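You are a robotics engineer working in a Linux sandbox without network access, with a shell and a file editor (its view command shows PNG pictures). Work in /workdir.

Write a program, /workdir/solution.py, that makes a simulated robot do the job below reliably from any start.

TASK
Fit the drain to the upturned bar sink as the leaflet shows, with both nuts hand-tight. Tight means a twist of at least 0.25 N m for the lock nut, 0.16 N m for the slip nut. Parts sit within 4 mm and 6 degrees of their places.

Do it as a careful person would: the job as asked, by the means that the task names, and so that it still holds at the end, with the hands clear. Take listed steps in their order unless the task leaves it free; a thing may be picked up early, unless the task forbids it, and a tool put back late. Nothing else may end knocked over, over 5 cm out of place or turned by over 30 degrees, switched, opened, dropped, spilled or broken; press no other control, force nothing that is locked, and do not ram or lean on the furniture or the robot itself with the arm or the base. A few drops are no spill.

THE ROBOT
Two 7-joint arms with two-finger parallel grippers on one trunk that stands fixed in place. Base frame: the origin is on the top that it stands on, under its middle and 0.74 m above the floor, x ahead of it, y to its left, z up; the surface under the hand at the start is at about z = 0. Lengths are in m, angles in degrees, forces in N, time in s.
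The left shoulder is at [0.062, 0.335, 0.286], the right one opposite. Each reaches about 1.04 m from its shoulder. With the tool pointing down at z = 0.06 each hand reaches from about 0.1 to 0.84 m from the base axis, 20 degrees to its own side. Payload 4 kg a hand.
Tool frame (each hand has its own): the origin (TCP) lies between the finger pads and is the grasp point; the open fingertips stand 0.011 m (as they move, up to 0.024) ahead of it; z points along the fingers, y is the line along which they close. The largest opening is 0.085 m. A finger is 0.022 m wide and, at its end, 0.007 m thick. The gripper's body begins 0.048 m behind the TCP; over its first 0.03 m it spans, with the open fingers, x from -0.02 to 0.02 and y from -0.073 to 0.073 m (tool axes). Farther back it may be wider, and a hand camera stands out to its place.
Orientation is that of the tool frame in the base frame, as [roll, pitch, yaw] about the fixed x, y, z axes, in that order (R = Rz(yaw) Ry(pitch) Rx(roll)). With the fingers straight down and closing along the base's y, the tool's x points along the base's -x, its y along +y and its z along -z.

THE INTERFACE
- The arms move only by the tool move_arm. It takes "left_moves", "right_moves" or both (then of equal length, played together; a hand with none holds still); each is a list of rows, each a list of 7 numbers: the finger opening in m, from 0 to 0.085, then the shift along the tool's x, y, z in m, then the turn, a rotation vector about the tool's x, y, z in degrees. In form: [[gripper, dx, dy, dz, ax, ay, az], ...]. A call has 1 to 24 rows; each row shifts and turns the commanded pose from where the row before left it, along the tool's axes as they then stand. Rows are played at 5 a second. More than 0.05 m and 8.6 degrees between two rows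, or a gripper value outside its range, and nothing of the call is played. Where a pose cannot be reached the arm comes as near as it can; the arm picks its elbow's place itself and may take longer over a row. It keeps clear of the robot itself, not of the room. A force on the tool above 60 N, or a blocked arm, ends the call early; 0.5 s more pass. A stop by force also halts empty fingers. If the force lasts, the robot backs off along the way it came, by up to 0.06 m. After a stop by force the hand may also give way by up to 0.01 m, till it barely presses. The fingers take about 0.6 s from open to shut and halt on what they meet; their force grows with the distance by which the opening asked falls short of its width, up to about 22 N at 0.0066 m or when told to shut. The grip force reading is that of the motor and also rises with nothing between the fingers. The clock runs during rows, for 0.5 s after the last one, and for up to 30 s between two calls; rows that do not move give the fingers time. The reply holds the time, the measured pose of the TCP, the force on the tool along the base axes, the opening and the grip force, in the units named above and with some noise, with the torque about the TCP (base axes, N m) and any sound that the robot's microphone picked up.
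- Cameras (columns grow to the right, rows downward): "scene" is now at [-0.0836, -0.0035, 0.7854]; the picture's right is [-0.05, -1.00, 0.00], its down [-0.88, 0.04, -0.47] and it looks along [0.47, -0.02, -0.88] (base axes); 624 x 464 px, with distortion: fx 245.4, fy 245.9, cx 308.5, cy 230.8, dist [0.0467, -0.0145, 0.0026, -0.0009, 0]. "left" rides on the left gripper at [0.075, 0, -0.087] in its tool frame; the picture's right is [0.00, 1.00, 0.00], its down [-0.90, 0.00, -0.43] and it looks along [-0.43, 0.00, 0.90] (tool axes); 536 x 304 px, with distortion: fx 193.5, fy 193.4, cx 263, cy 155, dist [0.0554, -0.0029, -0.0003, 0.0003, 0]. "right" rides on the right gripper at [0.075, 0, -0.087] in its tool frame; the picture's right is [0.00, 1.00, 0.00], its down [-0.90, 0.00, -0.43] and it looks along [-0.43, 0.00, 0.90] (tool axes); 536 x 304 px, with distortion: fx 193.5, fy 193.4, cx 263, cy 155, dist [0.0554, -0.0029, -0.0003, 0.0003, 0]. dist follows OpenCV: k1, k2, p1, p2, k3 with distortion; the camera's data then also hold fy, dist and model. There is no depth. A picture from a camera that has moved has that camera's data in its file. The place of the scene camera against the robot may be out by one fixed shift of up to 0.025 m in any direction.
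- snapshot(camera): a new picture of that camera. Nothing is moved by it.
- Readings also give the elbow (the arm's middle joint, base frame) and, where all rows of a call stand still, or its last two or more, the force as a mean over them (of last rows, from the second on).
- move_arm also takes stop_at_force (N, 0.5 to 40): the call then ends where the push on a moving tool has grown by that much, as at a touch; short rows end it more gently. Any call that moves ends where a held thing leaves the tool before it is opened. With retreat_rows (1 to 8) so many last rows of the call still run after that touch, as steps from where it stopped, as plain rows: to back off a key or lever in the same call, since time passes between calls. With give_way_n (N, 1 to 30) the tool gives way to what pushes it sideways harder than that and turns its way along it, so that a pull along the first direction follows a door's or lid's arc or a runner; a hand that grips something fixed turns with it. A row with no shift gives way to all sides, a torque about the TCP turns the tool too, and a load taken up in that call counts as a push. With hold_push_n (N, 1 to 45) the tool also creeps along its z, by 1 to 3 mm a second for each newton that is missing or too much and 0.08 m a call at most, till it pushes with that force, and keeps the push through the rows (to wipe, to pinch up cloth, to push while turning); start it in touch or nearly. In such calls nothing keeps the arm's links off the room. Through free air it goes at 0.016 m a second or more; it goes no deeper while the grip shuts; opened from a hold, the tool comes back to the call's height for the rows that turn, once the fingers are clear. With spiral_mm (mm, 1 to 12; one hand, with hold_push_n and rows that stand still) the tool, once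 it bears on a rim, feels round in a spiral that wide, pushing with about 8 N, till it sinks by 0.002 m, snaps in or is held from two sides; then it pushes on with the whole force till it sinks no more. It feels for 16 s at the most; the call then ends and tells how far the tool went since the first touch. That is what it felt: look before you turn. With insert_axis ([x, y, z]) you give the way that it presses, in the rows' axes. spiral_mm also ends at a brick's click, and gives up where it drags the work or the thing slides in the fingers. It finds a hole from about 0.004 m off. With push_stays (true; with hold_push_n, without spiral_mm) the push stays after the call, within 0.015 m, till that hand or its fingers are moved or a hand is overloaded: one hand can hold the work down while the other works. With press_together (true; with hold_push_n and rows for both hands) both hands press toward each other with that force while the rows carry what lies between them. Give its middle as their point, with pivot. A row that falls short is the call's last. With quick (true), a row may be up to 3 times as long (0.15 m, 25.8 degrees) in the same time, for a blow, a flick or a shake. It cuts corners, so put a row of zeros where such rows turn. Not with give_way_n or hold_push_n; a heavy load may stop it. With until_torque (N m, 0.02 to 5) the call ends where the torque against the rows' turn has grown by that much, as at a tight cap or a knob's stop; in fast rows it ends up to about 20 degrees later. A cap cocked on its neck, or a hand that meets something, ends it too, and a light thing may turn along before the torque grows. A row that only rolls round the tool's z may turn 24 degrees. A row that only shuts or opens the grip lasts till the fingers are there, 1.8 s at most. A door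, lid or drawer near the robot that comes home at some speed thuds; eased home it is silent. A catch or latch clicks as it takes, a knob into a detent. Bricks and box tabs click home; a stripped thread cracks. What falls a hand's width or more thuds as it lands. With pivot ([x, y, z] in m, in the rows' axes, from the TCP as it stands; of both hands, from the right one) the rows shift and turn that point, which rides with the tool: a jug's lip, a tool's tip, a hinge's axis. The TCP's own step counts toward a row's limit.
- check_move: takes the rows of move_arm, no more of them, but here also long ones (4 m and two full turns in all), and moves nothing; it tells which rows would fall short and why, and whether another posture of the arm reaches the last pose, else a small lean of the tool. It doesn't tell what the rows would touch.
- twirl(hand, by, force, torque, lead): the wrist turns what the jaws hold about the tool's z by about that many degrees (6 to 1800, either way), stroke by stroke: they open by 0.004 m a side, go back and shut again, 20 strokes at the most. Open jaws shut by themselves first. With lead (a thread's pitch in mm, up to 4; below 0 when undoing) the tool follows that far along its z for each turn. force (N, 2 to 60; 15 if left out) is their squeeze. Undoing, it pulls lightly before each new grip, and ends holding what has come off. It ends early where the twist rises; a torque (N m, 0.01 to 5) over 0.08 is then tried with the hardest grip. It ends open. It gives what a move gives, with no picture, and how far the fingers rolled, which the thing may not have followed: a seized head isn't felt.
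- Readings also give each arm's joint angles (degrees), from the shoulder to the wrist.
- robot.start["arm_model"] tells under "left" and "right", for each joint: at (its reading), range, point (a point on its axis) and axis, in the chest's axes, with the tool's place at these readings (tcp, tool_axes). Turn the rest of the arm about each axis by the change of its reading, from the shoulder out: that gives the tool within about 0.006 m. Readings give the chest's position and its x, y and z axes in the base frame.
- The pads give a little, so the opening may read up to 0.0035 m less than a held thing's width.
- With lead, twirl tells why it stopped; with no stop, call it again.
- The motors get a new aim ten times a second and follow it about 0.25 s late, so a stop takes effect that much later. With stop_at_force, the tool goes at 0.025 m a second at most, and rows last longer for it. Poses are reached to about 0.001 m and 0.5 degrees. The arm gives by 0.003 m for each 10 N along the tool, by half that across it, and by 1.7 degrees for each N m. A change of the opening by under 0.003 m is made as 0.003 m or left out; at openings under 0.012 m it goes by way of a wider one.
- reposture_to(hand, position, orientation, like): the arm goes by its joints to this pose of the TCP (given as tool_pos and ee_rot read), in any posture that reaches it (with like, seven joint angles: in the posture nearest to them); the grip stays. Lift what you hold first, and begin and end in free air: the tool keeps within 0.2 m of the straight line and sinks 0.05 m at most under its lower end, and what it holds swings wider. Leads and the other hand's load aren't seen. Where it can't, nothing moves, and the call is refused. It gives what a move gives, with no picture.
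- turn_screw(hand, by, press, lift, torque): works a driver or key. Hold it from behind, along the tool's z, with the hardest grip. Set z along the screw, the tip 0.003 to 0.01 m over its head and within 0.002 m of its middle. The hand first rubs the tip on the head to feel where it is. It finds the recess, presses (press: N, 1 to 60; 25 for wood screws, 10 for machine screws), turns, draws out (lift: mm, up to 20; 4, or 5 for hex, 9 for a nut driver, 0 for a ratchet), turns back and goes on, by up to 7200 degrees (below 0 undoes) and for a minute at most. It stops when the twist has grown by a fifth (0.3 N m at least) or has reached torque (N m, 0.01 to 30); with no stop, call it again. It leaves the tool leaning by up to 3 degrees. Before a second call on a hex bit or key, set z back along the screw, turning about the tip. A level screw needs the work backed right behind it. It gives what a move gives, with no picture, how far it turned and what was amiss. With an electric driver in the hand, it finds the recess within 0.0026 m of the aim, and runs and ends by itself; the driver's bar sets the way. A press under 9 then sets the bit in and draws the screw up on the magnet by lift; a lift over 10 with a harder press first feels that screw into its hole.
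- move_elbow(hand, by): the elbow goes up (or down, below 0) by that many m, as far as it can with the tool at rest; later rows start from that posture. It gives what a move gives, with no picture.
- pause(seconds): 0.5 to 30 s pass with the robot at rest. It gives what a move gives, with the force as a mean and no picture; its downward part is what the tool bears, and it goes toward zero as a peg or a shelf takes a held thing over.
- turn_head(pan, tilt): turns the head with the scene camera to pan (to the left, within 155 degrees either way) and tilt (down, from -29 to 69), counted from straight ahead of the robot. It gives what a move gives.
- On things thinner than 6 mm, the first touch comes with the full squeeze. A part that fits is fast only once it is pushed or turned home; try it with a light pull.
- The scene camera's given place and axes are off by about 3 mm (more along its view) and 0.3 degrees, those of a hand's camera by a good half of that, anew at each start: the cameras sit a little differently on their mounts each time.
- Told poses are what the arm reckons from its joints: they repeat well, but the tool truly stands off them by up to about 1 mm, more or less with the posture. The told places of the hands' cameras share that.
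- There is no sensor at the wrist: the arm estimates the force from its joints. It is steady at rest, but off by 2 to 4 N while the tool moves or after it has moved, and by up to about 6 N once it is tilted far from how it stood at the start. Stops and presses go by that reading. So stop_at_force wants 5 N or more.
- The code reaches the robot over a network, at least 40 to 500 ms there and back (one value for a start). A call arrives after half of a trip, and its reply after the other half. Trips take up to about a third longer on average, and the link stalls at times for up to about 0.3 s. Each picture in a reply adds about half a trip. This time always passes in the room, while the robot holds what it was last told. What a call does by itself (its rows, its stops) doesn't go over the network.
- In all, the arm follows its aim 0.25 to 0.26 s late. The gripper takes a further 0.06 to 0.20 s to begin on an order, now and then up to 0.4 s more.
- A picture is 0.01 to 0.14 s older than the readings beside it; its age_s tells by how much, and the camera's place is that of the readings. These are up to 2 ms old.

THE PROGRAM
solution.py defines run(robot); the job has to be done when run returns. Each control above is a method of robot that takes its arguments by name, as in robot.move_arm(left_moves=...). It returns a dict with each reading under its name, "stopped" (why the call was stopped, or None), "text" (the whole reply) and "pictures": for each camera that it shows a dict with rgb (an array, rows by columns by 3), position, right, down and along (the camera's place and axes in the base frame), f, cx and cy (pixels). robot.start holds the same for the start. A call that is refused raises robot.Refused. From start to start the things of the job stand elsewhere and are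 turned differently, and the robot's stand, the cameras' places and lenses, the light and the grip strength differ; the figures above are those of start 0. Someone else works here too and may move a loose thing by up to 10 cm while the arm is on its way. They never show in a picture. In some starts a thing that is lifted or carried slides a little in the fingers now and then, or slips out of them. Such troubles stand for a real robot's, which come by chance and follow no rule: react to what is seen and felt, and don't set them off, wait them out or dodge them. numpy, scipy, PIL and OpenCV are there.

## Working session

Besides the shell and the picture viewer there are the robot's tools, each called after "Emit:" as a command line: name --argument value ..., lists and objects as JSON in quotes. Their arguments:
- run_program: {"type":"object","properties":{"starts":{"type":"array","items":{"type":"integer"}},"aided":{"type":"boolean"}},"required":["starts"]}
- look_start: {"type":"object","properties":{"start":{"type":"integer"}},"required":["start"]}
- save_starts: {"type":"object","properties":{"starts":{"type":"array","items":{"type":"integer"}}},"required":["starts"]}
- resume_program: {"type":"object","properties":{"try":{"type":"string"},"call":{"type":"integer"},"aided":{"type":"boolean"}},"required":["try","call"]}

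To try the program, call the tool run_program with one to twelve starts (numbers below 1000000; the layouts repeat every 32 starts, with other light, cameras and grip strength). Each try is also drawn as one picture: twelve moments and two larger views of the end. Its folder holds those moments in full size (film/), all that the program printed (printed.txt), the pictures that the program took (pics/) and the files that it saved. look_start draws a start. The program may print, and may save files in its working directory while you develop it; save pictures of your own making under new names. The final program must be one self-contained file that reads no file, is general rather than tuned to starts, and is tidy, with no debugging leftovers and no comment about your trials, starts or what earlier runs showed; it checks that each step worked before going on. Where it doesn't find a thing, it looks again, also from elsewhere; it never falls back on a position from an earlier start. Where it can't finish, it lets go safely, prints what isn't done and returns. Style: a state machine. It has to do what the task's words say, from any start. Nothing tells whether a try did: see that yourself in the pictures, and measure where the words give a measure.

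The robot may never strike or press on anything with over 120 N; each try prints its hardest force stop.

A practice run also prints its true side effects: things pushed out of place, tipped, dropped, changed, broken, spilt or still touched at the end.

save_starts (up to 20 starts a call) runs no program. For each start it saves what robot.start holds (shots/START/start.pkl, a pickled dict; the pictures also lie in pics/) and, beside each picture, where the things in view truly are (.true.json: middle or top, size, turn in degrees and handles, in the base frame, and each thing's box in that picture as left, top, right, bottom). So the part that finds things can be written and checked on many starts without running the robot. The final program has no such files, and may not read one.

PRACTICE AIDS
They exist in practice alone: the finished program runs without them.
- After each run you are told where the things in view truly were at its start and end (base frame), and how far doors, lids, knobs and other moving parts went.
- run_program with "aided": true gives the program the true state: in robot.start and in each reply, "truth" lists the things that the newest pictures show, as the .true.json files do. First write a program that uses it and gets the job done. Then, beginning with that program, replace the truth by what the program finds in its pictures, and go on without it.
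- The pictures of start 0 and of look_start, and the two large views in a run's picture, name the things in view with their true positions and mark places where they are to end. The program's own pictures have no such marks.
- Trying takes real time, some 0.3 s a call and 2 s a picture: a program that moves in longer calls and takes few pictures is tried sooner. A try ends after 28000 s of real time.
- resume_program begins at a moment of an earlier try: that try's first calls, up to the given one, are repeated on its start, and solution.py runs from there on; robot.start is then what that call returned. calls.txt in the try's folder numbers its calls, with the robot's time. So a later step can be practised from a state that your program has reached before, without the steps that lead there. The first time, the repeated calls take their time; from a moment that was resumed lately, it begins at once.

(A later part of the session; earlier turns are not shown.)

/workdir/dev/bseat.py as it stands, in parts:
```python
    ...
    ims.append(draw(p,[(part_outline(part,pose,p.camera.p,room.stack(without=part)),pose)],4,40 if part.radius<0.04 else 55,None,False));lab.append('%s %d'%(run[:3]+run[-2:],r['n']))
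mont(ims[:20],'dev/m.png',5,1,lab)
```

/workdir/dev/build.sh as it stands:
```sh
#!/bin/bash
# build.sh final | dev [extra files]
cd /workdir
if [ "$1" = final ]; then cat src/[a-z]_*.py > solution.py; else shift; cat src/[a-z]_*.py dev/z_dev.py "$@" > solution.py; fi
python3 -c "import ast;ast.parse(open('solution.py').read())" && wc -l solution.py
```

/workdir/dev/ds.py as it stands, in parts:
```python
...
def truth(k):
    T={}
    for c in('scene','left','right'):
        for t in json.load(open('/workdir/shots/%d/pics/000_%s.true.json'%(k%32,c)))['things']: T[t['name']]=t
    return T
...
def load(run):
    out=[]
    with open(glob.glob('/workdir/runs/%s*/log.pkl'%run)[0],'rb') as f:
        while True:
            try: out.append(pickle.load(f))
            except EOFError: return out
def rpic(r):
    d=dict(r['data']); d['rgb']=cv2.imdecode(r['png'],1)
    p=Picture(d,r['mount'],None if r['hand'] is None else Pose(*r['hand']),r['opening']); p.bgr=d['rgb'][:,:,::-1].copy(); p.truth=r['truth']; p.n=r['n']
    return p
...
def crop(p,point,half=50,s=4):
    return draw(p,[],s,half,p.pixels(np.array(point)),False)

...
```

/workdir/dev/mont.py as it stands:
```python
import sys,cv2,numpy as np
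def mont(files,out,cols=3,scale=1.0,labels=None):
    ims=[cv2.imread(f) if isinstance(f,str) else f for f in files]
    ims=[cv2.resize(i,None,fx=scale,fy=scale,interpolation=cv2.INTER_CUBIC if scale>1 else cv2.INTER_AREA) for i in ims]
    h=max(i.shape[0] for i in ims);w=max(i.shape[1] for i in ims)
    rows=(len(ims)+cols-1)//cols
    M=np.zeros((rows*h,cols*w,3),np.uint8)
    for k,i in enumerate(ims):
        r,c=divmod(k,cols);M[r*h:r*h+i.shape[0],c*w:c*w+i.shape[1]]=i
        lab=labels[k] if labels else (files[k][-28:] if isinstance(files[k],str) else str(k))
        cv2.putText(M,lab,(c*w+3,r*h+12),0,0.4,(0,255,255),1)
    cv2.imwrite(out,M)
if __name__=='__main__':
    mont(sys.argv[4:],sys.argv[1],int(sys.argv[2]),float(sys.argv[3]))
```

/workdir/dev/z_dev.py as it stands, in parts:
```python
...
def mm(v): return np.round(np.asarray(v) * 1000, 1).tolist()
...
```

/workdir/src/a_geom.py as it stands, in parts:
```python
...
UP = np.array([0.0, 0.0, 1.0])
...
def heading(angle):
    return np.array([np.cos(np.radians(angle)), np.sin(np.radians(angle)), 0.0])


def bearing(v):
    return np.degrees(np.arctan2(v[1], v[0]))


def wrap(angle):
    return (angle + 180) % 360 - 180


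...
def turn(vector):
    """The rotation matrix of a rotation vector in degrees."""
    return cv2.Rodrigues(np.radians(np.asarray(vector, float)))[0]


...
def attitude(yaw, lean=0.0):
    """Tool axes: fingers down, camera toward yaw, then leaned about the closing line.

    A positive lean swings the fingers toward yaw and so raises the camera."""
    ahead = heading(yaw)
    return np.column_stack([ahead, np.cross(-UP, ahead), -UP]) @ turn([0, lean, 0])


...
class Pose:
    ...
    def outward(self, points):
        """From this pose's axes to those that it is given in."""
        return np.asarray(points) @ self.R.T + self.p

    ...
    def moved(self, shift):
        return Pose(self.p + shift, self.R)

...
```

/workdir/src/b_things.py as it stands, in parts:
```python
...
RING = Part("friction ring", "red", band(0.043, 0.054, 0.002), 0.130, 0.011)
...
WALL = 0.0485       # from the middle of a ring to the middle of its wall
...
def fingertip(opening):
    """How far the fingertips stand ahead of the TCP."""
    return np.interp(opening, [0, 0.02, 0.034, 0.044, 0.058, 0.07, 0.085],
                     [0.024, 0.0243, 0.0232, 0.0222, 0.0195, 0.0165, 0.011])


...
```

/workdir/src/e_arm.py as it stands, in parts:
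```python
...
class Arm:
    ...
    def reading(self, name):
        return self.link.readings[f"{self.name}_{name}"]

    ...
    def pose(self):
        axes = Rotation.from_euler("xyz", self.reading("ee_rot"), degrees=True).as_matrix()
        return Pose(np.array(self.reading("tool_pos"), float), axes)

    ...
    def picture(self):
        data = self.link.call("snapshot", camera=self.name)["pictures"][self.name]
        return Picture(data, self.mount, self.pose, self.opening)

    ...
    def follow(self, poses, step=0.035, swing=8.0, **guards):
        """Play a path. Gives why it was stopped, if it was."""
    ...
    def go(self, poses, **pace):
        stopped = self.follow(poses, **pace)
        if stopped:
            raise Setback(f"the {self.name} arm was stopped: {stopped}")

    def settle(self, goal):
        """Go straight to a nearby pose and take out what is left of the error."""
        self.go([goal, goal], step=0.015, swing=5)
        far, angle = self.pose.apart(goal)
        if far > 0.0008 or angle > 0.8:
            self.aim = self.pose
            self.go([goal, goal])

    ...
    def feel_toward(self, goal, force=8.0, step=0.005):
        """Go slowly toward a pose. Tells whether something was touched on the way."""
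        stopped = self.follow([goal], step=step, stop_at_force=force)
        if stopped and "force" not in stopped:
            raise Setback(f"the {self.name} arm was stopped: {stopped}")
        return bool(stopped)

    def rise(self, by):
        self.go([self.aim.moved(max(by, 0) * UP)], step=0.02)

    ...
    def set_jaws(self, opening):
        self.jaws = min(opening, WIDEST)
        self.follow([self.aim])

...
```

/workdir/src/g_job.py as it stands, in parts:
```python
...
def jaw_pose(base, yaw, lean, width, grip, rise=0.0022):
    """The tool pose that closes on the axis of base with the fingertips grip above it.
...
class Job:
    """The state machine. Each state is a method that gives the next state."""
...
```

```bash
cd /workdir; grep -E "RES|touched|feel_toward|travel" runs/027_start4/printed.txt | cut -c1-170 | head -90; grep -n -B2 -A3 "fell short\|blocked" runs/027_start2/printed.txt | cut -c1-250 | head -30
```

```text
    10 right travel [ 0.265 -0.685  0.38 ] yaw -60 lean 0 q [-54, 13, 8, 78, -2, 89, 2]
    15 left travel [0.301 0.395 0.38 ] yaw 15 lean 0 q [8, -10, 19, 102, 3, 88, -5]
    19 left travel [ 0.322 -0.05   0.256] yaw -119 lean 25 q [31, 20, -10, 98, -25, 59, 90]
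    23 left travel [ 0.305 -0.051  0.256] yaw -79 lean 25 q [46, 9, -4, 112, -18, 38, 42]
    28 left travel [ 0.282 -0.08   0.256] yaw 1 lean 25 q [82, 20, 6, 98, 26, 60, -90]
    33 left travel [0.353 0.17  0.175] yaw -15 lean 0 q [33, 14, 6, 118, -2, 48, -12]
    39 left travel [0.18 0.45 0.38] yaw 45 lean 0 q [-19, -22, 14, 109, 5, 92, -12]
    44 right travel [ 0.334 -0.096  0.257] yaw -35 lean 0 q [37, 10, -4, 105, 1, 65, -76]
    48 right travel [ 0.286 -0.094  0.256] yaw 25 lean 25 q [44, -8, -13, 129, 19, 38, -45]
    52 right travel [ 0.296 -0.057  0.257] yaw 125 lean 0 q [46, 11, -3, 104, 1, 65, 75]
    56 right travel [0.259 0.168 0.112] yaw 81 lean 8 q [69, 37, 4, 93, -6, 42, 19]
    59 right feel_toward False left [0.5, 0.8, 1.1] F [1.0, 0.4, 1.1]
    69 left travel [0.456 0.436 0.38 ] yaw 15 lean 0 q [-9, 13, 8, 78, -2, 89, 2]
    73 right travel [0.148 0.203 0.072] yaw 30 lean 8 q [91, 43, 12, 91, -2, 41, -52]
    74 right feel_toward False left [0.3, 0.6, 0.2] F [-0.3, -1.0, -0.7] foot 0.0107
    79 right travel [0.146 0.201 0.085] yaw 37 lean 0 q [84, 44, 5, 85, -4, 52, -40]
    82 right feel_toward False left [0.2, -0.1, -1.9] F [-0.1, -1.7, 3.7]
RES old the right arm was stopped: stopped in row 2 (right hand): the held thing left the tool; the commanded pose is now the measured one
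    90 right travel [0.222 0.15  0.074] yaw 74 lean 0 q [68, 42, -6, 92, 6, 47, -2]
    94 right feel_toward True left [-0.9, 0.0, -12.7] F [0.3, -0.3, 0.2]
   touched [0.9, -0.0, 4.7] [0.3, -0.3, 0.2]
RES touch0 z 4.7 4.4 F [0.3, -0.3, 0.2] [0.6, 0.4, -1.0] opening 0.0 0.0 ring z 0.001 tilt 0
    104 right travel [0.221 0.183 0.074] yaw 111 lean 0 q [63, 46, -17, 84, 16, 52, 27]
    108 right feel_toward True left [0.1, -0.7, -6.7] F [0.4, -0.6, 0.7]
   touched [-0.1, 0.7, -1.3] [0.4, -0.6, 0.7]
RES touch1 the right arm was stopped: stopped in row 2 (right hand): the held thing left the tool; the commanded pose is now the measured one
    118 right travel [0.201 0.207 0.074] yaw 148 lean 0 q [68, 48, -14, 80, 13, 54, 64]
    122 right feel_toward True left [0.9, 0.1, -6.6] F [-0.4, 0.2, 1.1]
   touched [-0.9, -0.1, -1.4] [-0.4, 0.2, 1.1]
RES touch2 the right arm was stopped: stopped in row 2 (right hand): the held thing left the tool; the commanded pose is now the measured one
    131 right travel [0.226 0.17  0.074] yaw 95 lean 0 q [70, 44, -2, 87, 2, 49, 22]
RES hold3 the right arm was stopped: stopped in row 2 (right hand): the held thing left the tool; the commanded pose is now the measured one
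    144 right travel [0.215 0.199 0.074] yaw 132 lean 0 q [67, 47, -12, 81, 11, 53, 50]
RES hold6 the right arm was stopped: stopped in row 2 (right hand): the held thing left the tool; the commanded pose is now the measured one
    156 right travel [0.225 0.158 0.074] yaw 79 lean 0 q [71, 42, 0, 90, 0, 47, 8]
    159 right feel_toward True left [0.1, 0.2, -19.7] F [-0.6, -0.4, 0.3]
   touched [-0.1, -0.2, 11.7] [-0.6, -0.4, 0.3]
RES pre z 11.7 11.6 F [-0.6, -0.4, 0.3] [-0.4, 0.0, -0.4] opening 0.0 0.0 ring z 0.001 tilt 0
    169 right travel [0.224 0.188 0.074] yaw 116 lean 0 q [67, 46, -10, 83, 9, 52, 37]
    173 right feel_toward False left [-0.3, -0.5, -1.6] F [0.0, 0.4, 3.3]
RES old the right arm was stopped: stopped in row 2 (right hand): the held thing left the tool; the commanded pose is now the measured one
    181 right travel [0.202 0.21  0.074] yaw 153 lean 0 q [64, 49, -20, 80, 18, 55, 64]
    185 right feel_toward True left [-0.6, -0.3, -6.7] F [0.2, -0.5, 0.6]
   touched [0.6, 0.3, -1.3] [0.2, -0.5, 0.6]
RES touch0 the right arm was stopped: stopped in row 2 (right hand): the held thing left the tool; the commanded pose is now the measured one
    193 right travel [0.229 0.176 0.074] yaw 100 lean 0 q [67, 45, -8, 86, 7, 50, 23]
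    197 right feel_toward True left [-0.7, -0.2, -7.0] F [-0.8, 0.9, 1.2]
   touched [0.7, 0.2, -1.0] [-0.8, 0.9, 1.2]
RES touch1 the right arm was stopped: stopped in row 2 (right hand): the held thing left the tool; the commanded pose is now the measured one
    206 right travel [0.216 0.204 0.074] yaw 137 lean 0 q [64, 48, -18, 80, 17, 54, 51]
    209 right feel_toward True left [-0.8, -0.1, -6.6] F [-0.6, -0.3, 0.7]
   touched [0.8, 0.1, -1.4] [-0.6, -0.3, 0.7]
RES touch2 the right arm was stopped: stopped in row 2 (right hand): the held thing left the tool; the commanded pose is now the measured one
    218 right travel [0.137 0.174 0.074] yaw 84 lean 0 q [78, 42, -5, 91, 5, 47, -1]
RES hold3 the right arm was stopped: stopped in row 2 (right hand): the held thing left the tool; the commanded pose is now the measured one
    231 right travel [0.144 0.145 0.074] yaw 121 lean 0 q [70, 40, -16, 97, 15, 44, 28]
RES hold6 the right arm was stopped: stopped in row 2 (right hand): the held thing left the tool; the commanded pose is now the measured one
    244 right travel [0.167 0.125 0.074] yaw 158 lean 0 q [67, 39, -15, 100, 14, 43, 70]
    247 right feel_toward True left [-0.3, 0.0, -7.5] F [-1.1, 0.2, 1.5]
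   touched [0.3, -0.0, -0.5] [-1.1, 0.2, 1.5]
RES pre the right arm was stopped: stopped in row 2 (right hand): the held thing left the tool; the commanded pose is now the measured one
    255 right travel [0.231 0.182 0.074] yaw 105 lean 0 q [70, 45, -3, 84, 2, 51, 32]
    258 right feel_toward False left [0.2, -0.2, -1.7] F [-0.4, -0.8, 3.8]
RES old the right arm was stopped: stopped in row 2 (right hand): the held thing left the tool; the commanded pose is now the measured one
    266 right travel [0.215 0.206 0.074] yaw 142 lean 0 q [68, 48, -12, 80, 11, 54, 60]
    269 right feel_toward True left [-0.3, -0.8, -6.5] F [0.6, -0.9, -0.6]
   touched [0.3, 0.8, -1.5] [0.6, -0.9, -0.6]
RES touch0 the right arm was stopped: stopped in row 2 (right hand): the held thing left the tool; the commanded pose is now the measured one
    277 right travel [0.138 0.17  0.074] yaw 89 lean 0 q [81, 42, 0, 92, -1, 46, 9]
    280 right feel_toward True left [-0.2, 0.0, -7.0] F [-0.8, -0.3, 2.1]
   touched [0.2, -0.0, -1.0] [-0.8, -0.3, 2.1]
RES touch1 the right arm was stopped: stopped in row 2 (right hand): the held thing left the tool; the commanded pose is now the measured one
    290 left travel [0.18 0.45 0.38] yaw 45 lean 0 q [-19, -22, 15, 109, 5, 92, -12]
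    293 right travel [0.229 0.2   0.074] yaw 126 lean 0 q [66, 47, -10, 80, 10, 53, 47]
    296 right feel_toward True left [0.8, 0.2, -6.5] F [0.0, -1.2, 1.7]
   touched [-0.8, -0.2, -1.5] [0.0, -1.2, 1.7]
RES touch2 the right arm was stopped: stopped in row 2 (right hand): the held thing left the tool; the commanded pose is now the measured one
    306 left travel [0.456 0.436 0.38 ] yaw 15 lean 0 q [-9, 13, 8, 78, -2, 89, 2]
    310 right travel [0.176 0.126 0.074] yaw 163 lean 0 q [69, 39, -10, 99, 9, 43, 80]
RES hold3 the right arm was stopped: stopped in row 2 (right hand): the held thing left the tool; the commanded pose is now the measured one
    324 left travel [0.18 0.45 0.38] yaw 45 lean 0 q [-19, -21, 15, 109, 5, 92, -12]
    327 right travel [0.236 0.19  0.074] yaw 110 lean 0 q [73, 46, 4, 82, -4, 52, 42]
RES hold6 the right arm was stopped: stopped in row 2 (right hand): the held thing left the tool; the commanded pose is now the measured one
    341 left travel [0.456 0.436 0.38 ] yaw 15 lean 0 q [-9, 13, 9, 78, -2, 89, 2]
    344 right travel [0.166 0.133 0.074] yaw 147 lean 0 q [72, 39, -8, 99, 8, 43, 63]
    347 right feel_toward True left [-0.2, -0.4, -7.5] F [0.0, -0.6, 0.8]
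   touched [0.2, 0.4, -0.5] [0.0, -0.6, 0.8]
RES pre the right arm was stopped: stopped in row 2 (right hand): the held thing left the tool; the commanded pose is now the measured one
36-    76 right feel_toward True left [-5.2, -2.9, -17.1] F [1.3, 0.7, 1.3]
37-RES old z 17.0 18.3 F [2.6, 1.4, 2.2] [0.6, 0.1, 5.5] opening 0.0099 0.0099 ring z 0.043 tilt 16
38:RES old the right arm was stopped: the arm fell short
39-Traceback (most recent call last):
40-  File "solution.py", line 1923, in dev_main
41-    arm.go([g.moved(0.002 * UP)], step=0.01); arm.set_jaws(0.032); arm.go([goal])
--
43-  File "solution.py", line 896, in go
44-    raise Setback(f"the {self.name} arm was stopped: {stopped}")
45:<run_path>.Setback: the right arm was stopped: the arm fell short
46-
47-During handling of the above exception, another exception occurred:
48-
--
62-  File "solution.py", line 896, in go
63-    raise Setback(f"the {self.name} arm was stopped: {stopped}")
64:<run_path>.Setback: the right arm was stopped: the arm fell short
65-
```

View /workdir/runs/027_start2/film.png

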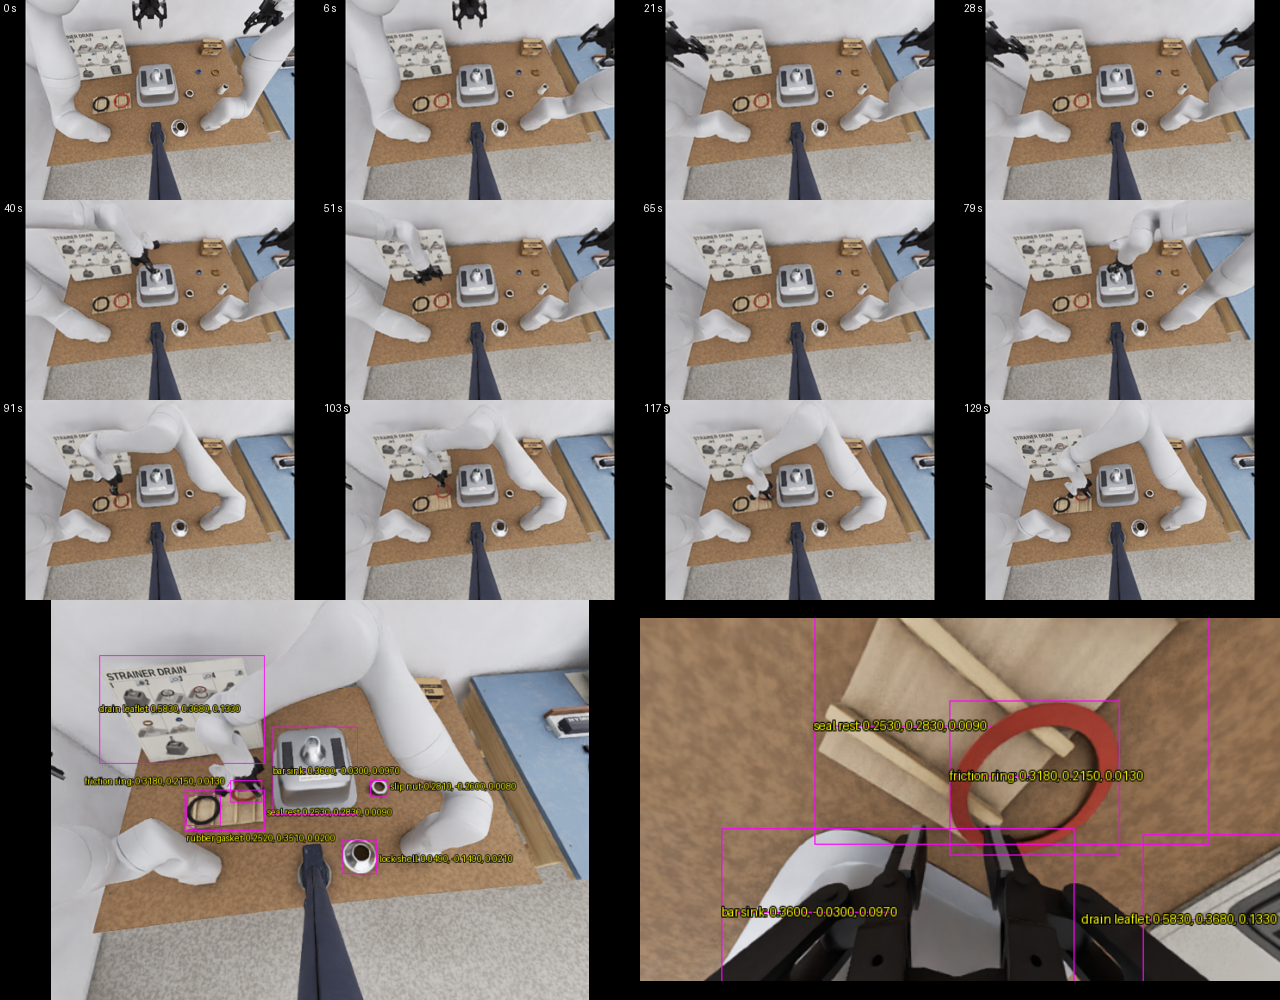

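```bash
cd /workdir; cat > dev/resume.py <<'E'
_J = Job.__init__
def _jinit(self, robot):
    if 'arm_model' not in robot.start:
        s = pickle.load(open('/workdir/shots/%d/start.pkl' % LAYOUT, 'rb'))
        for k in ('arm_model', 'head pan, tilt', 'chest position'): robot.start.setdefault(k, s[k])
    _J(self, robot)
Job.__init__ = _jinit
E
cat > dev/x4.py <<'E'
LAYOUT = 4
def dev_main(job):
    arm = job.arms[1]; job.arm = arm; arm.jaws = 0.032
    def tr():
        t = arm.picture().truth[RING.name]; return t['centre'], t['foot_top_z'], t['tilt']
    goal = arm.pose
    for mode, shut, lean, roll in [('p0', 0.0, 0, 0), ('p0', 0.009, 0, 0), ('p0', 0.0105, 0, 0), ('p4', 0.0, 0, 0), ('p4', 0.009, 0, 0), ('p0', 0.0, 0, 5), ('p0', 0.0, 0, -5), ('p0', 0.0, 10, 0)]:
        try:
            c = np.array(tr()[0]) * [1, 1, 0]
            spoke = bearing(goal.p - c); side = 90 if wrap(goal.yaw - spoke) > 0 else -90
            g = jaw_pose(Pose(c + WALL * heading(goal.yaw - side), np.eye(3)), goal.yaw, lean, 0.011, 0.0)
            tip = g.outward([0, 0, 0.024]); R = g.R @ turn([roll, 0, 0]); g = Pose(tip - 0.024 * R[:, 2], R)
            arm.settle(g.moved(0.012 * UP))
            arm.go([g.moved(-(0.002 + 0.001 * int(mode[1])) * UP)] * 2, step=0.003)
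            z0, F0 = mm(arm.pose.p - g.p)[2], arm.reading('wrist_force')
            arm.set_jaws(shut); arm.set_jaws(shut)
            print('RES', mode, shut, lean, roll, 'z', z0, mm(arm.pose.p - g.p)[2], 'F', F0, arm.reading('wrist_force'), 'opening', arm.opening, arm.reading('grasp_force'), tr())
            for k in range(6):
                s = arm.follow([arm.aim.moved((0.002 if k < 4 else 0.01) * UP)] * 2)
                print('RES    ', mm(arm.pose.p - g.p)[2], arm.reading('wrist_force')[2], arm.opening, tr(), s and s[30:60])
                if s: break
            arm.go([g.moved(0.003 * UP)], step=0.01); arm.set_jaws(0.032); arm.go([goal])
        except Setback as e:
            print('RES', mode, e); arm.aim = arm.pose; arm.set_jaws(0.032); arm.go([goal])
E
dev/build.sh dev dev/resume.py dev/x4.py; sed -n 86,92p runs/027_start4/calls.txt
```

```text
1916 solution.py
86 153.2 s check_move
87 154.7 s move_arm
88 155.1 s check_move
89 157.6 s move_arm
90 158.7 s move_arm
91 159.0 s snapshot
92 160.9 s move_arm
```

Emit:
resume_program --try "027_start4" --call 91 --aided true

```text
start 4: the program ran to its end; ended at 301 s after 128 calls; force stops 0; side effects: none; picture: runs/028_start4/film.png
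truly, at the start (base frame, m): rubber gasket middle [0.346, 0.305, 0.02], turned -106.0 degrees; friction ring middle [0.309, 0.174, 0.019], turned -106.0 degrees; lock shell middle [0.346, -0.557, 0.021], turned 28.0 degrees; tailpiece washer middle [0.368, -0.292, 0.006], turned -168.0 degrees; flanged tailpiece middle [0.569, -0.213, 0.038], turned 141.0 degrees; slip nut middle [0.197, -0.344, 0.008], turned -124.0 degrees; bar sink middle [0.31, -0.08, 0.097], turned -90.0 degrees; drain leaflet middle [0.611, 0.239, 0.133], turned -87.0 degrees
truly, at the end (base frame, m): rubber gasket middle [0.345, 0.31, 0.02], turned -106.0 degrees; friction ring middle [0.167, 0.16, 0.001], turned -154.0 degrees; lock shell middle [0.346, -0.557, 0.021], turned 28.0 degrees; tailpiece washer middle [0.368, -0.292, 0.006], turned -168.0 degrees; flanged tailpiece middle [0.569, -0.213, 0.038], turned 141.0 degrees; slip nut middle [0.197, -0.344, 0.008], turned -124.0 degrees; seal rest middle [0.327, 0.244, 0.009], turned -106.0 degrees; bar sink middle [0.31, -0.08, 0.097], turned -90.0 degrees; drain leaflet middle [0.611, 0.239, 0.133], turned -87.0 degrees
6, 0.001], [0.0, 0.002], 0) None
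RES     6.5 -1.7 0.0104 ([0.169, 0.166, 0.001], [0.0, 0.002], 0) None
RES     16.7 -1.3 0.0104 ([0.169, 0.166, 0.001], [0.0, 0.002], 0) None
RES     26.4 -1.2 0.0104 ([0.169, 0.166, 0.001], [0.0, 0.002], 0) None
RES p4 0.0 0 0 z -1.4 0.8 F [-1.3, -2.9, 9.5] [-0.9, -0.6, 10.9] opening 0.0 22.1 ([0.168, 0.167, 0.001], [0.0, 0.002], 0)
RES     0.9 7.0 0.0 ([0.168, 0.167, 0.001], [0.0, 0.002], 0) None
RES     1.0 4.6 0.0 ([0.168, 0.166, 0.001], [0.0, 0.002], 0) None
RES     0.6 1.7 0.0 ([0.168, 0.165, 0.001], [0.0, 0.002], 0) None
     >> 69 move_arm ['stopped in row 2 (right hand): the held thing left the tool; the commanded pose is now the measured one']
RES     1.8 -0.2 0.0 ([0.168, 0.165, 0.001], [0.0, 0.002], 0)  the held thing left the tool;
RES p4 0.009 0 0 z -1.2 0.9 F [-1.8, -2.6, 10.3] [0.6, -1.3, 11.4] opening 0.0068 2.1 ([0.17, 0.165, 0.001], [0.0, 0.002], 0)
RES     1.0 7.6 0.0065 ([0.169, 0.165, 0.001], [0.0, 0.002], 0) None
RES     1.1 3.8 0.0065 ([0.169, 0.164, 0.001], [0.0, 0.002], 0) None
RES     1.0 2.6 0.0061 ([0.169, 0.164, 0.001], [0.0, 0.002], 0) None
     >> 87 move_arm ['stopped in row 2 (right hand): the held thing left the tool; the commanded pose is now the measured one']
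RES     1.1 -0.5 0.008 ([0.168, 0.163, 0.001], [0.0, 0.002], 0)  the held thing left the tool;
RES p0 0.0 0 5 z 0.8 0.9 F [-1.2, -2.1, 5.4] [0.5, -1.3, 4.7] opening 0.0 22.5 ([0.163, 0.164, 0.002], [0.0, 0.003], 1)
     >> 98 move_arm ['stopped in row 2 (right hand): the held thing left the tool; the commanded pose is now the measured one']
RES     1.0 1.5 0.0 ([0.163, 0.164, 0.001], [0.0, 0.002], 0)  the held thing left the tool;
RES p0 0.0 0 -5 z 0.5 0.5 F [-0.7, -3.2, 7.3] [-2.3, 0.3, 5.4] opening 0.0 22.2 ([0.167, 0.163, 0.001], [0.0, 0.002], 0)
RES     0.9 2.1 0.0 ([0.168, 0.163, 0.001], [0.0, 0.002], 0) None
     >> 111 move_arm ['stopped in row 2 (right hand): the held thing left the tool; the commanded pose is now the measured one']
RES     1.8 -1.9 0.0 ([0.168, 0.163, 0.001], [0.0, 0.002], 0)  the held thing left the tool;
RES p0 0.0 10 0 z -1.1 0.6 F [-0.6, -0.8, 3.6] [-0.2, 0.4, 6.8] opening 0.0 21.8 ([0.167, 0.161, 0.001], [0.0, 0.002], 0)
RES     0.8 2.5 0.0 ([0.167, 0.16, 0.001], [0.0, 0.002], 0) None
     >> 124 move_arm ['stopped in row 2 (right hand): the held thing left the tool; the commanded pose is now the measured one']
RES     1.6 -0.8 0.0 ([0.167, 0.16, 0.001], [0.0, 0.002], 0)  the held thing left the tool;
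```

```bash
cd /workdir; grep RES runs/028_start4/printed.txt | head -22 | cut -c1-170; cat > dev/t.py <<'E'
from ds import *
L=load('028_start4')
print([r['n'] for r in L])
ims=[]
for r in L[:24]:
    p=rpic(r)
    im=crop(p,p.hand.outward([0,0,0.02]),35,4); cv2.putText(im,str(r['n']),(5,25),0,0.8,(255,255,255),2); ims.append(im)
cv2.imwrite('dev/m.png',np.vstack([np.hstack(ims[i:i+6]) for i in range(0,24,6)]))
E
python3 dev/t.py
```

```text
RES p0 0.0 0 0 z 4.4 0.8 F [-1.3, -3.6, 11.9] [0.2, -1.7, 6.4] opening 0.0 21.9 ([0.173, 0.166, 0.001], [0.0, 0.002], 0)
RES     0.9 0.7 0.0 ([0.173, 0.166, 0.001], [0.0, 0.002], 0) None
RES     3.0 -1.5 0.0 ([0.173, 0.166, 0.001], [0.0, 0.002], 0)  the held thing left the tool;
RES p0 0.009 0 0 z -1.0 0.9 F [-0.1, -1.4, 3.3] [-0.9, -0.1, 4.7] opening 0.0032 1.9 ([0.173, 0.166, 0.001], [0.0, 0.002], 0)
RES     1.1 3.6 0.0091 ([0.169, 0.166, 0.001], [0.0, 0.002], 0) None
RES     2.0 0.7 0.0091 ([0.169, 0.166, 0.001], [0.0, 0.002], 0) None
RES     4.2 -1.4 0.0091 ([0.169, 0.166, 0.001], [0.0, 0.002], 0) None
RES     6.2 -2.0 0.0091 ([0.169, 0.166, 0.001], [0.0, 0.002], 0) None
RES     15.9 -0.3 0.0091 ([0.169, 0.166, 0.001], [0.0, 0.002], 0) None
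RES     26.2 -0.7 0.0091 ([0.169, 0.166, 0.001], [0.0, 0.002], 0) None
RES p0 0.0105 0 0 z -1.3 0.6 F [0.2, 0.5, 1.3] [-1.0, -0.3, 3.8] opening 0.0104 0.0 ([0.168, 0.166, 0.001], [0.0, 0.002], 0)
RES     0.8 -0.2 0.0104 ([0.169, 0.166, 0.001], [0.0, 0.002], 0) None
RES     2.6 -0.9 0.0104 ([0.169, 0.166, 0.001], [0.0, 0.002], 0) None
RES     4.6 -1.3 0.0104 ([0.169, 0.166, 0.001], [0.0, 0.002], 0) None
RES     6.5 -1.7 0.0104 ([0.169, 0.166, 0.001], [0.0, 0.002], 0) None
RES     16.7 -1.3 0.0104 ([0.169, 0.166, 0.001], [0.0, 0.002], 0) None
RES     26.4 -1.2 0.0104 ([0.169, 0.166, 0.001], [0.0, 0.002], 0) None
RES p4 0.0 0 0 z -1.4 0.8 F [-1.3, -2.9, 9.5] [-0.9, -0.6, 10.9] opening 0.0 22.1 ([0.168, 0.167, 0.001], [0.0, 0.002], 0)
RES     0.9 7.0 0.0 ([0.168, 0.167, 0.001], [0.0, 0.002], 0) None
RES     1.0 4.6 0.0 ([0.168, 0.166, 0.001], [0.0, 0.002], 0) None
RES     0.6 1.7 0.0 ([0.168, 0.165, 0.001], [0.0, 0.002], 0) None
RES     1.8 -0.2 0.0 ([0.168, 0.165, 0.001], [0.0, 0.002], 0)  the held thing left the tool;
[1, 6, 8, 10, 14, 19, 21, 23, 25, 27, 29, 31, 35, 41, 43, 45, 47, 49, 51, 53, 57, 62, 64, 66, 68, 70, 74, 80, 82, 84, 86, 88, 92, 97, 99, 103, 108, 110, 112, 116, 121, 123, 125]
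```

View /workdir/dev/m.png

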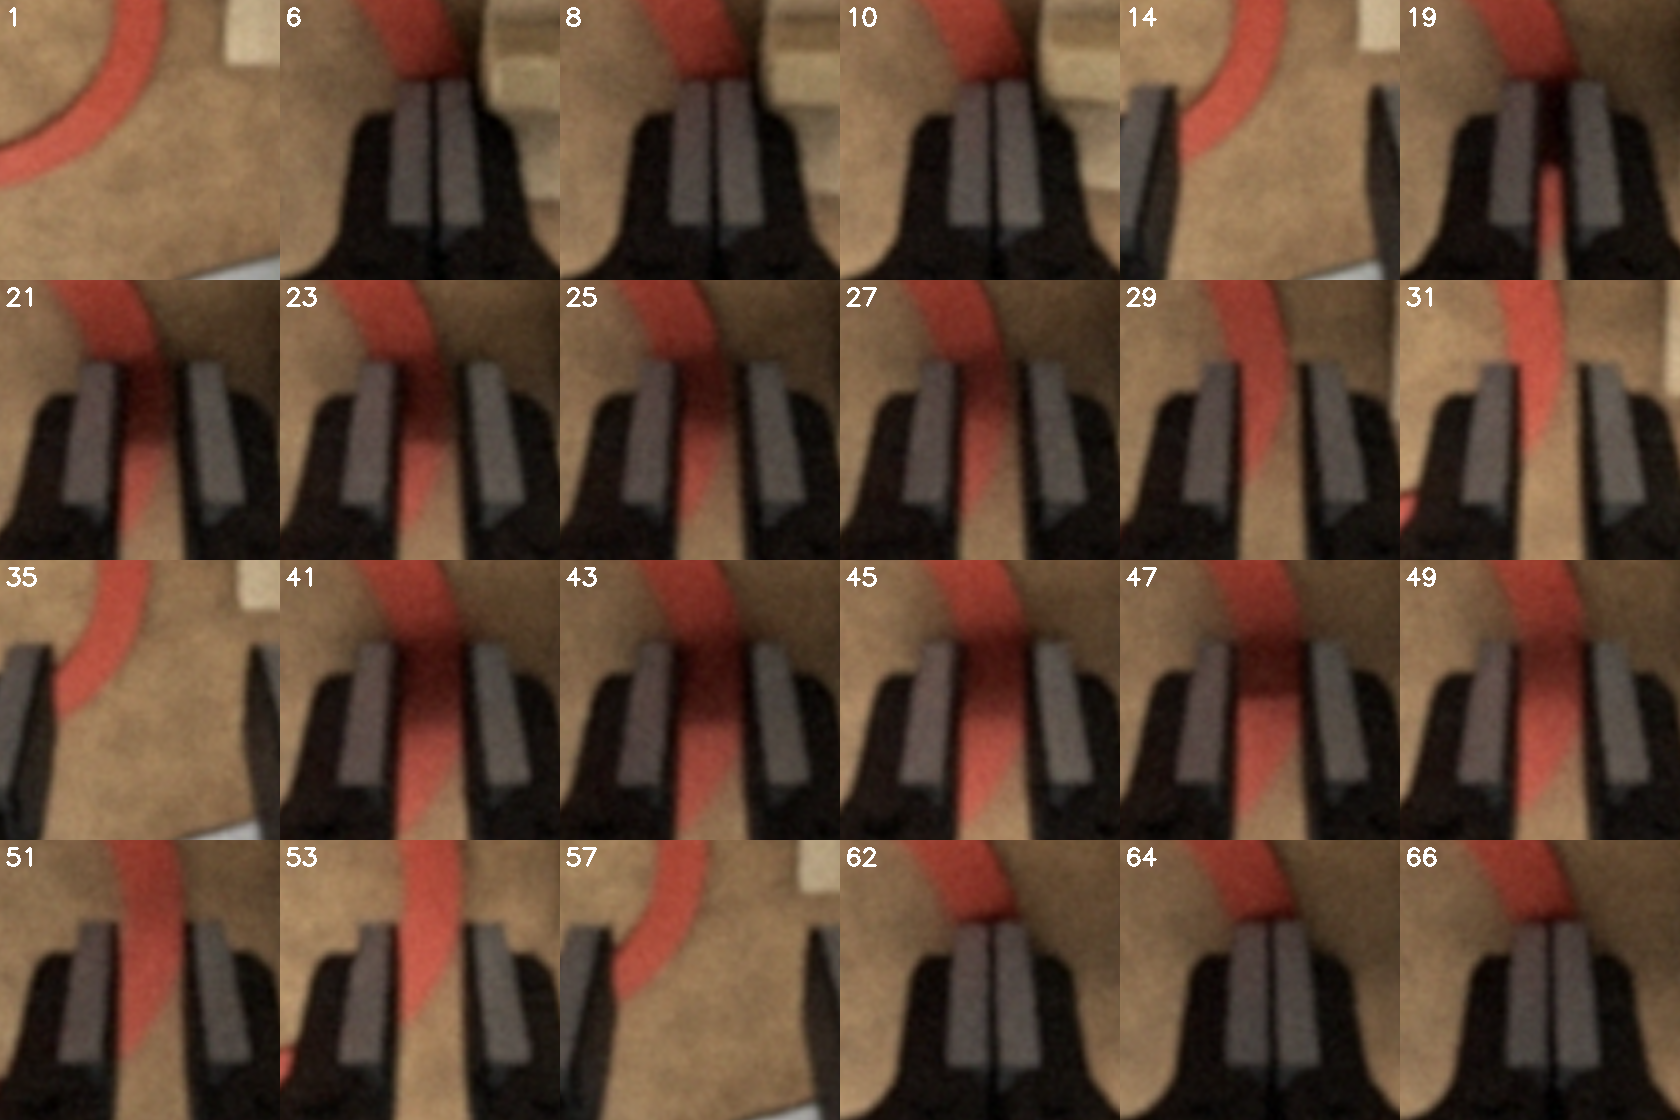

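```bash
cd /workdir; cat > dev/x4.py <<'E'
LAYOUT = 4
def dev_main(job):
    arm = job.arms[1]; job.arm = arm; arm.jaws = 0.032
    def tr():
        t = arm.picture().truth[RING.name]; return t['centre'], t['foot_top_z'], t['tilt']
    goal = arm.pose; yaw = 135
    side = 90 if wrap(goal.yaw - bearing(goal.p - np.array(tr()[0]))) > 0 else -90
    for press, shut, lean in [(p, s, l) for l in (0, -30) for s in (0.0135, 0.0128, 0.0122, 0.0116, 0.011) for p in (0.001, 0.003)] + [(0.002, 0.0, l) for l in (-20, -35, -50)]:
        try:
            c = np.array(tr()[0]) * [1, 1, 0]
            g = jaw_pose(Pose(c + WALL * heading(yaw - side), np.eye(3)), yaw, lean, 0.011, 0.0, 0.0001)
            if lean and shut: shut -= 0.0012
            arm.jaws = 0.02
            arm.go([g.moved(0.03 * UP)]); arm.settle(g.moved(0.008 * UP))
            arm.go([g.moved(-press * UP)] * 2, step=0.003)
            z0, F0 = mm(arm.pose.p - g.p)[2], arm.reading('wrist_force')[2]
            arm.set_jaws(0.0168); arm.set_jaws(shut); arm.set_jaws(shut)
            s = 'RES %s %.4f %s z %s %s F %s %s opening %s %s' % (press, shut, lean, z0, mm(arm.pose.p - g.p)[2], F0, arm.reading('wrist_force')[2], arm.opening, arm.reading('grasp_force'))
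            arm.follow([g.moved(0.02 * UP)] * 2, step=0.005)
            print(s, 'lifted', arm.opening, arm.reading('grasp_force'), tr())
            arm.follow([g.moved(0.004 * UP)], step=0.01); arm.set_jaws(0.025); arm.go([g.moved(0.03 * UP)])
        except Setback as e:
            print('RES', e); arm.aim = arm.pose; arm.set_jaws(0.032); arm.go([goal])
E
dev/build.sh dev dev/resume.py dev/x4.py
```

```text
1915 solution.py
```

Emit:
resume_program --try "027_start4" --call 91 --aided true

```text
start 4: the program ran to its end; ended at 402 s after 179 calls; force stops 0; side effects: none; picture: runs/029_start4/film.png
truly, at the start (base frame, m): rubber gasket middle [0.346, 0.305, 0.02], turned -106.0 degrees; friction ring middle [0.309, 0.174, 0.019], turned -106.0 degrees; lock shell middle [0.346, -0.557, 0.021], turned 28.0 degrees; tailpiece washer middle [0.368, -0.292, 0.006], turned -168.0 degrees; flanged tailpiece middle [0.569, -0.213, 0.038], turned 141.0 degrees; slip nut middle [0.197, -0.344, 0.008], turned -124.0 degrees; bar sink middle [0.31, -0.08, 0.097], turned -90.0 degrees; drain leaflet middle [0.611, 0.239, 0.133], turned -87.0 degrees
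truly, at the end (base frame, m): rubber gasket middle [0.346, 0.305, 0.02], turned -106.0 degrees; friction ring middle [0.171, 0.167, 0.001], turned -159.0 degrees; lock shell middle [0.346, -0.557, 0.021], turned 28.0 degrees; tailpiece washer middle [0.368, -0.292, 0.006], turned -168.0 degrees; flanged tailpiece middle [0.569, -0.213, 0.038], turned 141.0 degrees; lock nut middle [0.078, -0.445, 0.005], turned -55.0 degrees; slip nut middle [0.197, -0.344, 0.008], turned -124.0 degrees; seal rest middle [0.328, 0.239, 0.009], turned -106.0 degrees; bar sink middle [0.31, -0.08, 0.097], turned -90.0 degrees; drain leaflet middle [0.611, 0.239, 0.133], turned -87.0 degrees
ched as far as the arm can: row 3 (row 3: the arm would meet the other arm; sho']
RES the right arm was stopped: the arm fell short
     >> 132 move_arm ['right hand out of reach, approached as far as the arm can: row 7 (row 7: the arm would meet the other arm; sho']
RES the right arm was stopped: the arm fell short
     >> 136 move_arm ['right hand out of reach, approached as far as the arm can: row 7 (row 7: the arm would meet the other arm; sho']
RES the right arm was stopped: the arm fell short
     >> 140 move_arm ['right hand out of reach, approached as far as the arm can: row 7 (row 7: the arm would meet the other arm; sho']
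RES the right arm was stopped: the arm fell short
     >> 144 move_arm ['right hand out of reach, approached as far as the arm can: row 7 (row 7: the arm would meet the other arm; sho']
RES the right arm was stopped: the arm fell short
     >> 148 move_arm ['right hand out of reach, approached as far as the arm can: row 7 (row 7: the arm would meet the other arm; sho']
RES the right arm was stopped: the arm fell short
     >> 152 move_arm ['right hand out of reach, approached as far as the arm can: row 7 (row 7: the arm would meet the other arm; sho']
RES the right arm was stopped: the arm fell short
     >> 156 move_arm ['right hand out of reach, approached as far as the arm can: row 7 (row 7: the arm would meet the other arm; sho']
RES the right arm was stopped: the arm fell short
     >> 160 move_arm ['right hand out of reach, approached as far as the arm can: row 7 (row 7: the arm would meet the other arm; sho']
RES the right arm was stopped: the arm fell short
     >> 164 move_arm ['right hand out of reach, approached as far as the arm can: row 7 (row 7: the arm would meet the other arm; sho']
RES the right arm was stopped: the arm fell short
     >> 168 move_arm ['right hand out of reach, approached as far as the arm can: row 8 (row 8: the arm would meet the other arm; sho']
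     >> 169 move_arm ['right hand out of reach, approached as far as the arm can: row 1 (row 1: the arm would meet the other arm; sho']
RES the right arm was stopped: the arm fell short
     >> 173 move_arm ['right hand out of reach, approached as far as the arm can: row 6 (row 6: the arm would meet the other arm; sho']
RES the right arm was stopped: the arm fell short
     >> 177 move_arm ['right hand out of reach, approached as far as the arm can: row 5 (row 5: the arm would meet the other arm; sho']
RES the right arm was stopped: the arm fell short
```

```bash
cd /workdir; grep RES runs/029_start4/printed.txt | cut -c1-170
```

```text
RES 0.001 0.0135 0 z -0.2 -0.1 F 0.0 0.1 opening 0.0141 0.0 lifted 0.0141 0.1 ([0.173, 0.166, 0.001], [0.0, 0.002], 0)
RES 0.003 0.0135 0 z -0.7 -0.5 F 4.1 2.3 opening 0.0144 0.3 lifted 0.0144 0.1 ([0.173, 0.167, 0.001], [0.0, 0.002], 0)
RES 0.001 0.0128 0 z -0.5 -0.6 F 0.3 0.0 opening 0.0137 0.0 lifted 0.0137 0.1 ([0.173, 0.167, 0.001], [0.0, 0.002], 0)
RES 0.003 0.0128 0 z -0.7 -0.4 F 3.9 4.2 opening 0.0131 1.1 lifted 0.0127 0.1 ([0.173, 0.167, 0.001], [0.0, 0.002], 0)
RES 0.001 0.0122 0 z -0.4 -0.2 F 1.2 2.1 opening 0.012 0.1 lifted 0.012 0.0 ([0.173, 0.166, 0.001], [0.0, 0.002], 0)
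RES 0.003 0.0122 0 z -0.7 -0.6 F 3.4 3.8 opening 0.012 0.8 lifted 0.012 0.1 ([0.172, 0.166, 0.001], [0.0, 0.002], 0)
RES 0.001 0.0116 0 z -0.5 -0.2 F 0.1 1.7 opening 0.012 0.0 lifted 0.012 0.1 ([0.172, 0.166, 0.001], [0.0, 0.002], 0)
RES 0.003 0.0116 0 z -0.5 0.5 F 3.7 5.7 opening 0.0101 0.4 lifted 0.0101 0.1 ([0.172, 0.167, 0.001], [0.0, 0.002], 0)
RES 0.001 0.0110 0 z -0.5 0.7 F -0.4 1.5 opening 0.0112 0.4 lifted 0.0108 0.0 ([0.172, 0.167, 0.001], [0.0, 0.002], 0)
RES 0.003 0.0110 0 z -0.8 0.5 F 4.1 4.8 opening 0.0108 0.4 lifted 0.0108 0.0 ([0.171, 0.167, 0.001], [0.0, 0.002], 0)
RES the right arm was stopped: the arm fell short
RES the right arm was stopped: the arm fell short
RES the right arm was stopped: the arm fell short
RES the right arm was stopped: the arm fell short
RES the right arm was stopped: the arm fell short
RES the right arm was stopped: the arm fell short
RES the right arm was stopped: the arm fell short
RES the right arm was stopped: the arm fell short
RES the right arm was stopped: the arm fell short
RES the right arm was stopped: the arm fell short
RES the right arm was stopped: the arm fell short
RES the right arm was stopped: the arm fell short
RES the right arm was stopped: the arm fell short
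```

```bash
cd /workdir; cat > dev/x4.py <<'E'
LAYOUT = 4
def dev_main(job):
    arm = job.arms[1]; job.arm = arm; arm.jaws = 0.032
    def tr():
        t = arm.picture().truth[RING.name]; return t['centre'], t['foot_top_z'], t['tilt']
    goal = arm.pose; yaw = 135
    side = 90 if wrap(goal.yaw - bearing(goal.p - np.array(tr()[0]))) > 0 else -90
    for press, shut, lean, roll in [(0.002, 0.0, l, 0) for l in (15, 30, 45, 55)] + [(0.008, 0, 0, 0), (0.008, 0, 30, 0)] + [(0.002, 0, 0, r) for r in (3, -3, 9, -9)]:
        try:
            c = np.array(tr()[0]) * [1, 1, 0]
            g = jaw_pose(Pose(c + WALL * heading(yaw - side), np.eye(3)), yaw, lean, 0.011, 0.0, 0.0001)
            tip = g.outward([0, 0, 0.024]); R = g.R @ turn([roll, 0, 0]); g = Pose(tip - 0.024 * R[:, 2] + 0.012 * abs(np.radians(roll)) * UP, R)
            arm.jaws = 0.02
            arm.go([g.moved(0.03 * UP)]); arm.settle(g.moved(0.008 * UP))
            arm.go([g.moved(-press * UP)] * 2, step=0.003)
            z0, F0 = mm(arm.pose.p - g.p)[2], arm.reading('wrist_force')[2]
            arm.set_jaws(shut); arm.set_jaws(shut)
            s = 'RES %s %.4f %s %s z %s %s F %s %s opening %s %s' % (press, shut, lean, roll, z0, mm(arm.pose.p - g.p)[2], F0, arm.reading('wrist_force')[2], arm.opening, arm.reading('grasp_force'))
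            s += str(tr())
            arm.follow([g.moved(0.02 * UP)] * 2, step=0.005)
            print(s, 'lifted', arm.opening, arm.reading('grasp_force'), tr())
            arm.follow([g.moved(0.004 * UP)], step=0.01); arm.set_jaws(0.025); arm.go([g.moved(0.03 * UP)])
        except Setback as e:
            print('RES', e); arm.aim = arm.pose; arm.set_jaws(0.032); arm.go([goal])
    for opening, push, move in ((0.085, 5, [-0.05, -0.02, 0]), (0.085, 3, [0.05, 0.0, 0]), (0.085, 9, [-0.05, 0.0, 0]), (0.06, 2, [0.05, 0, 0])):
        c = np.array(tr()[0]) * [1, 1, 0]
        g = Pose(c + (fingertip(opening) + 0.0015) * UP, attitude(100)); arm.jaws = opening
        arm.go([g.moved(0.03 * UP)]); arm.settle(g.moved(0.006 * UP)); arm.feel_toward(g.moved(-0.006 * UP), 6, 0.002)
        print('RES down', mm(arm.pose.p - g.p), arm.reading('wrist_force'), arm.opening, tr())
        s = arm.follow([arm.aim.moved(move)], step=0.008, hold_push_n=push)
        print('RES drag', opening, push, s, mm(arm.pose.p - g.p), arm.reading('wrist_force'), arm.opening, tr())
        arm.aim = arm.pose; arm.rise(0.04)
E
dev/build.sh dev dev/resume.py dev/x4.py
cat > dev/t.py <<'E'
from ds import *
ims=[cv2.resize(cv2.imread('/workdir/shots/%d/pics/000_scene.png'%k),None,fx=0.6,fy=0.6,interpolation=cv2.INTER_AREA) for k in range(0,32,2)]
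cv2.imwrite('dev/m.png',np.vstack([np.hstack(ims[i:i+4]) for i in range(0,16,4)]))
E
python3 dev/t.py
```

```text
1924 solution.py
```

Emit:
resume_program --try "027_start4" --call 91 --aided true

```text
start 4: the program ran to its end; ended at 321 s after 126 calls; force stops 0; side effects: drain ring is still touched; picture: runs/030_start4/film.png
truly, at the start (base frame, m): rubber gasket middle [0.346, 0.305, 0.02], turned -106.0 degrees; friction ring middle [0.309, 0.174, 0.019], turned -106.0 degrees; lock shell middle [0.346, -0.557, 0.021], turned 28.0 degrees; tailpiece washer middle [0.368, -0.292, 0.006], turned -168.0 degrees; flanged tailpiece middle [0.569, -0.213, 0.038], turned 141.0 degrees; slip nut middle [0.197, -0.344, 0.008], turned -124.0 degrees; bar sink middle [0.31, -0.08, 0.097], turned -90.0 degrees; drain leaflet middle [0.611, 0.239, 0.133], turned -87.0 degrees
truly, at the end (base frame, m): rubber gasket middle [0.346, 0.305, 0.02], turned -106.0 degrees; friction ring middle [0.178, 0.169, 0.001], turned -154.0 degrees; lock shell middle [0.346, -0.557, 0.021], turned 28.0 degrees; flanged tailpiece middle [0.569, -0.213, 0.038], turned 141.0 degrees; lock nut middle [0.078, -0.445, 0.005], turned -55.0 degrees; slip nut middle [0.197, -0.344, 0.008], turned -124.0 degrees; seal rest middle [0.328, 0.239, 0.009], turned -106.0 degrees; bar sink middle [0.31, -0.08, 0.097], turned -90.0 degrees; drain leaflet middle [0.611, 0.239, 0.133], turned -87.0 degrees
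 -0.3 F 0.8 5.4 opening 0.0 21.9([0.174, 0.166, 0.001], [0.0, 0.002], 0) lifted 0.0 25.7 ([0.174, 0.166, 0.001], [0.0, 0.002], 0)
RES 0.002 0.0000 55 0 z -1.5 -1.4 F 1.2 1.2 opening 0.0101 32.0([0.174, 0.166, 0.001], [0.0, 0.002], 0) lifted 0.0101 32.0 ([0.175, 0.166, 0.023], [0.022, 0.023], 0)
     >> 57 move_arm ['stopped in row 5 (right hand): the held thing left the tool; the commanded pose is now the measured one']
RES 0.008 0.0000 0 0 z -0.7 0.3 F 12.4 13.1 opening 0.0 6.6([0.176, 0.17, 0.001], [0.0, 0.002], 0) lifted 0.0008 0.0 ([0.175, 0.167, 0.001], [0.0, 0.002], 0)
     >> 69 move_arm ['stopped in row 5 (right hand): the held thing left the tool; the commanded pose is now the measured one']
RES 0.008 0.0000 30 0 z -1.1 -0.0 F 13.8 13.8 opening 0.0 12.6([0.177, 0.168, 0.001], [0.0, 0.002], 0) lifted 0.0 0.0 ([0.176, 0.166, 0.001], [0.0, 0.002], 0)
RES 0.002 0.0000 0 3 z -0.7 -0.2 F 2.8 2.5 opening 0.0 25.5([0.175, 0.165, 0.001], [0.0, 0.002], 0) lifted 0.0 25.5 ([0.175, 0.165, 0.001], [0.0, 0.002], 0)
     >> 93 move_arm ['stopped in row 3 (right hand): the held thing left the tool; the commanded pose is now the measured one']
RES 0.002 0.0000 0 -3 z -0.6 0.1 F 2.4 2.8 opening 0.0 21.8([0.178, 0.169, 0.001], [0.0, 0.002], 0) lifted 0.0 25.4 ([0.178, 0.168, 0.001], [0.0, 0.002], 0)
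RES 0.002 0.0000 0 9 z -0.6 -1.4 F 4.9 3.5 opening 0.0 26.0([0.175, 0.166, 0.001], [0.0, 0.002], 0) lifted 0.0 25.8 ([0.175, 0.166, 0.001], [0.0, 0.002], 0)
RES 0.002 0.0000 0 -9 z -0.1 -1.1 F 4.5 1.9 opening 0.0 25.2([0.178, 0.169, 0.001], [0.0, 0.002], 0) lifted 0.0 25.4 ([0.178, 0.169, 0.001], [0.0, 0.002], 0)
     >> 126 move_arm ['stopped in row 7 (right hand): the force on the tool changed by as much as was asked; the commanded pose now l']
Traceback (most recent call last):
  File "solution.py", line 1882, in run
    if 'dev_main' in globals(): dev_main(job)
                                ~~~~~~~~^^^^^
  File "solution.py", line 1920, in dev_main
    arm.go([g.moved(0.03 * UP)]); arm.settle(g.moved(0.006 * UP)); arm.feel_toward(g.moved(-0.006 * UP), 6, 0.002)
                                                                   ~~~~~~~~~~~~~~~^^^^^^^^^^^^^^^^^^^^^^^^^^^^^^^^
  File "solution.py", line 1864, in g
    r = f(self, *a, **k); print('   ', DEV['n'], self.name, name, show(self, r, *a, **k)); return r
                                                                  ~~~~^^^^^^^^^^^^^^^^^^
TypeError: <lambda>() takes 3 positional arguments but 5 were given
```

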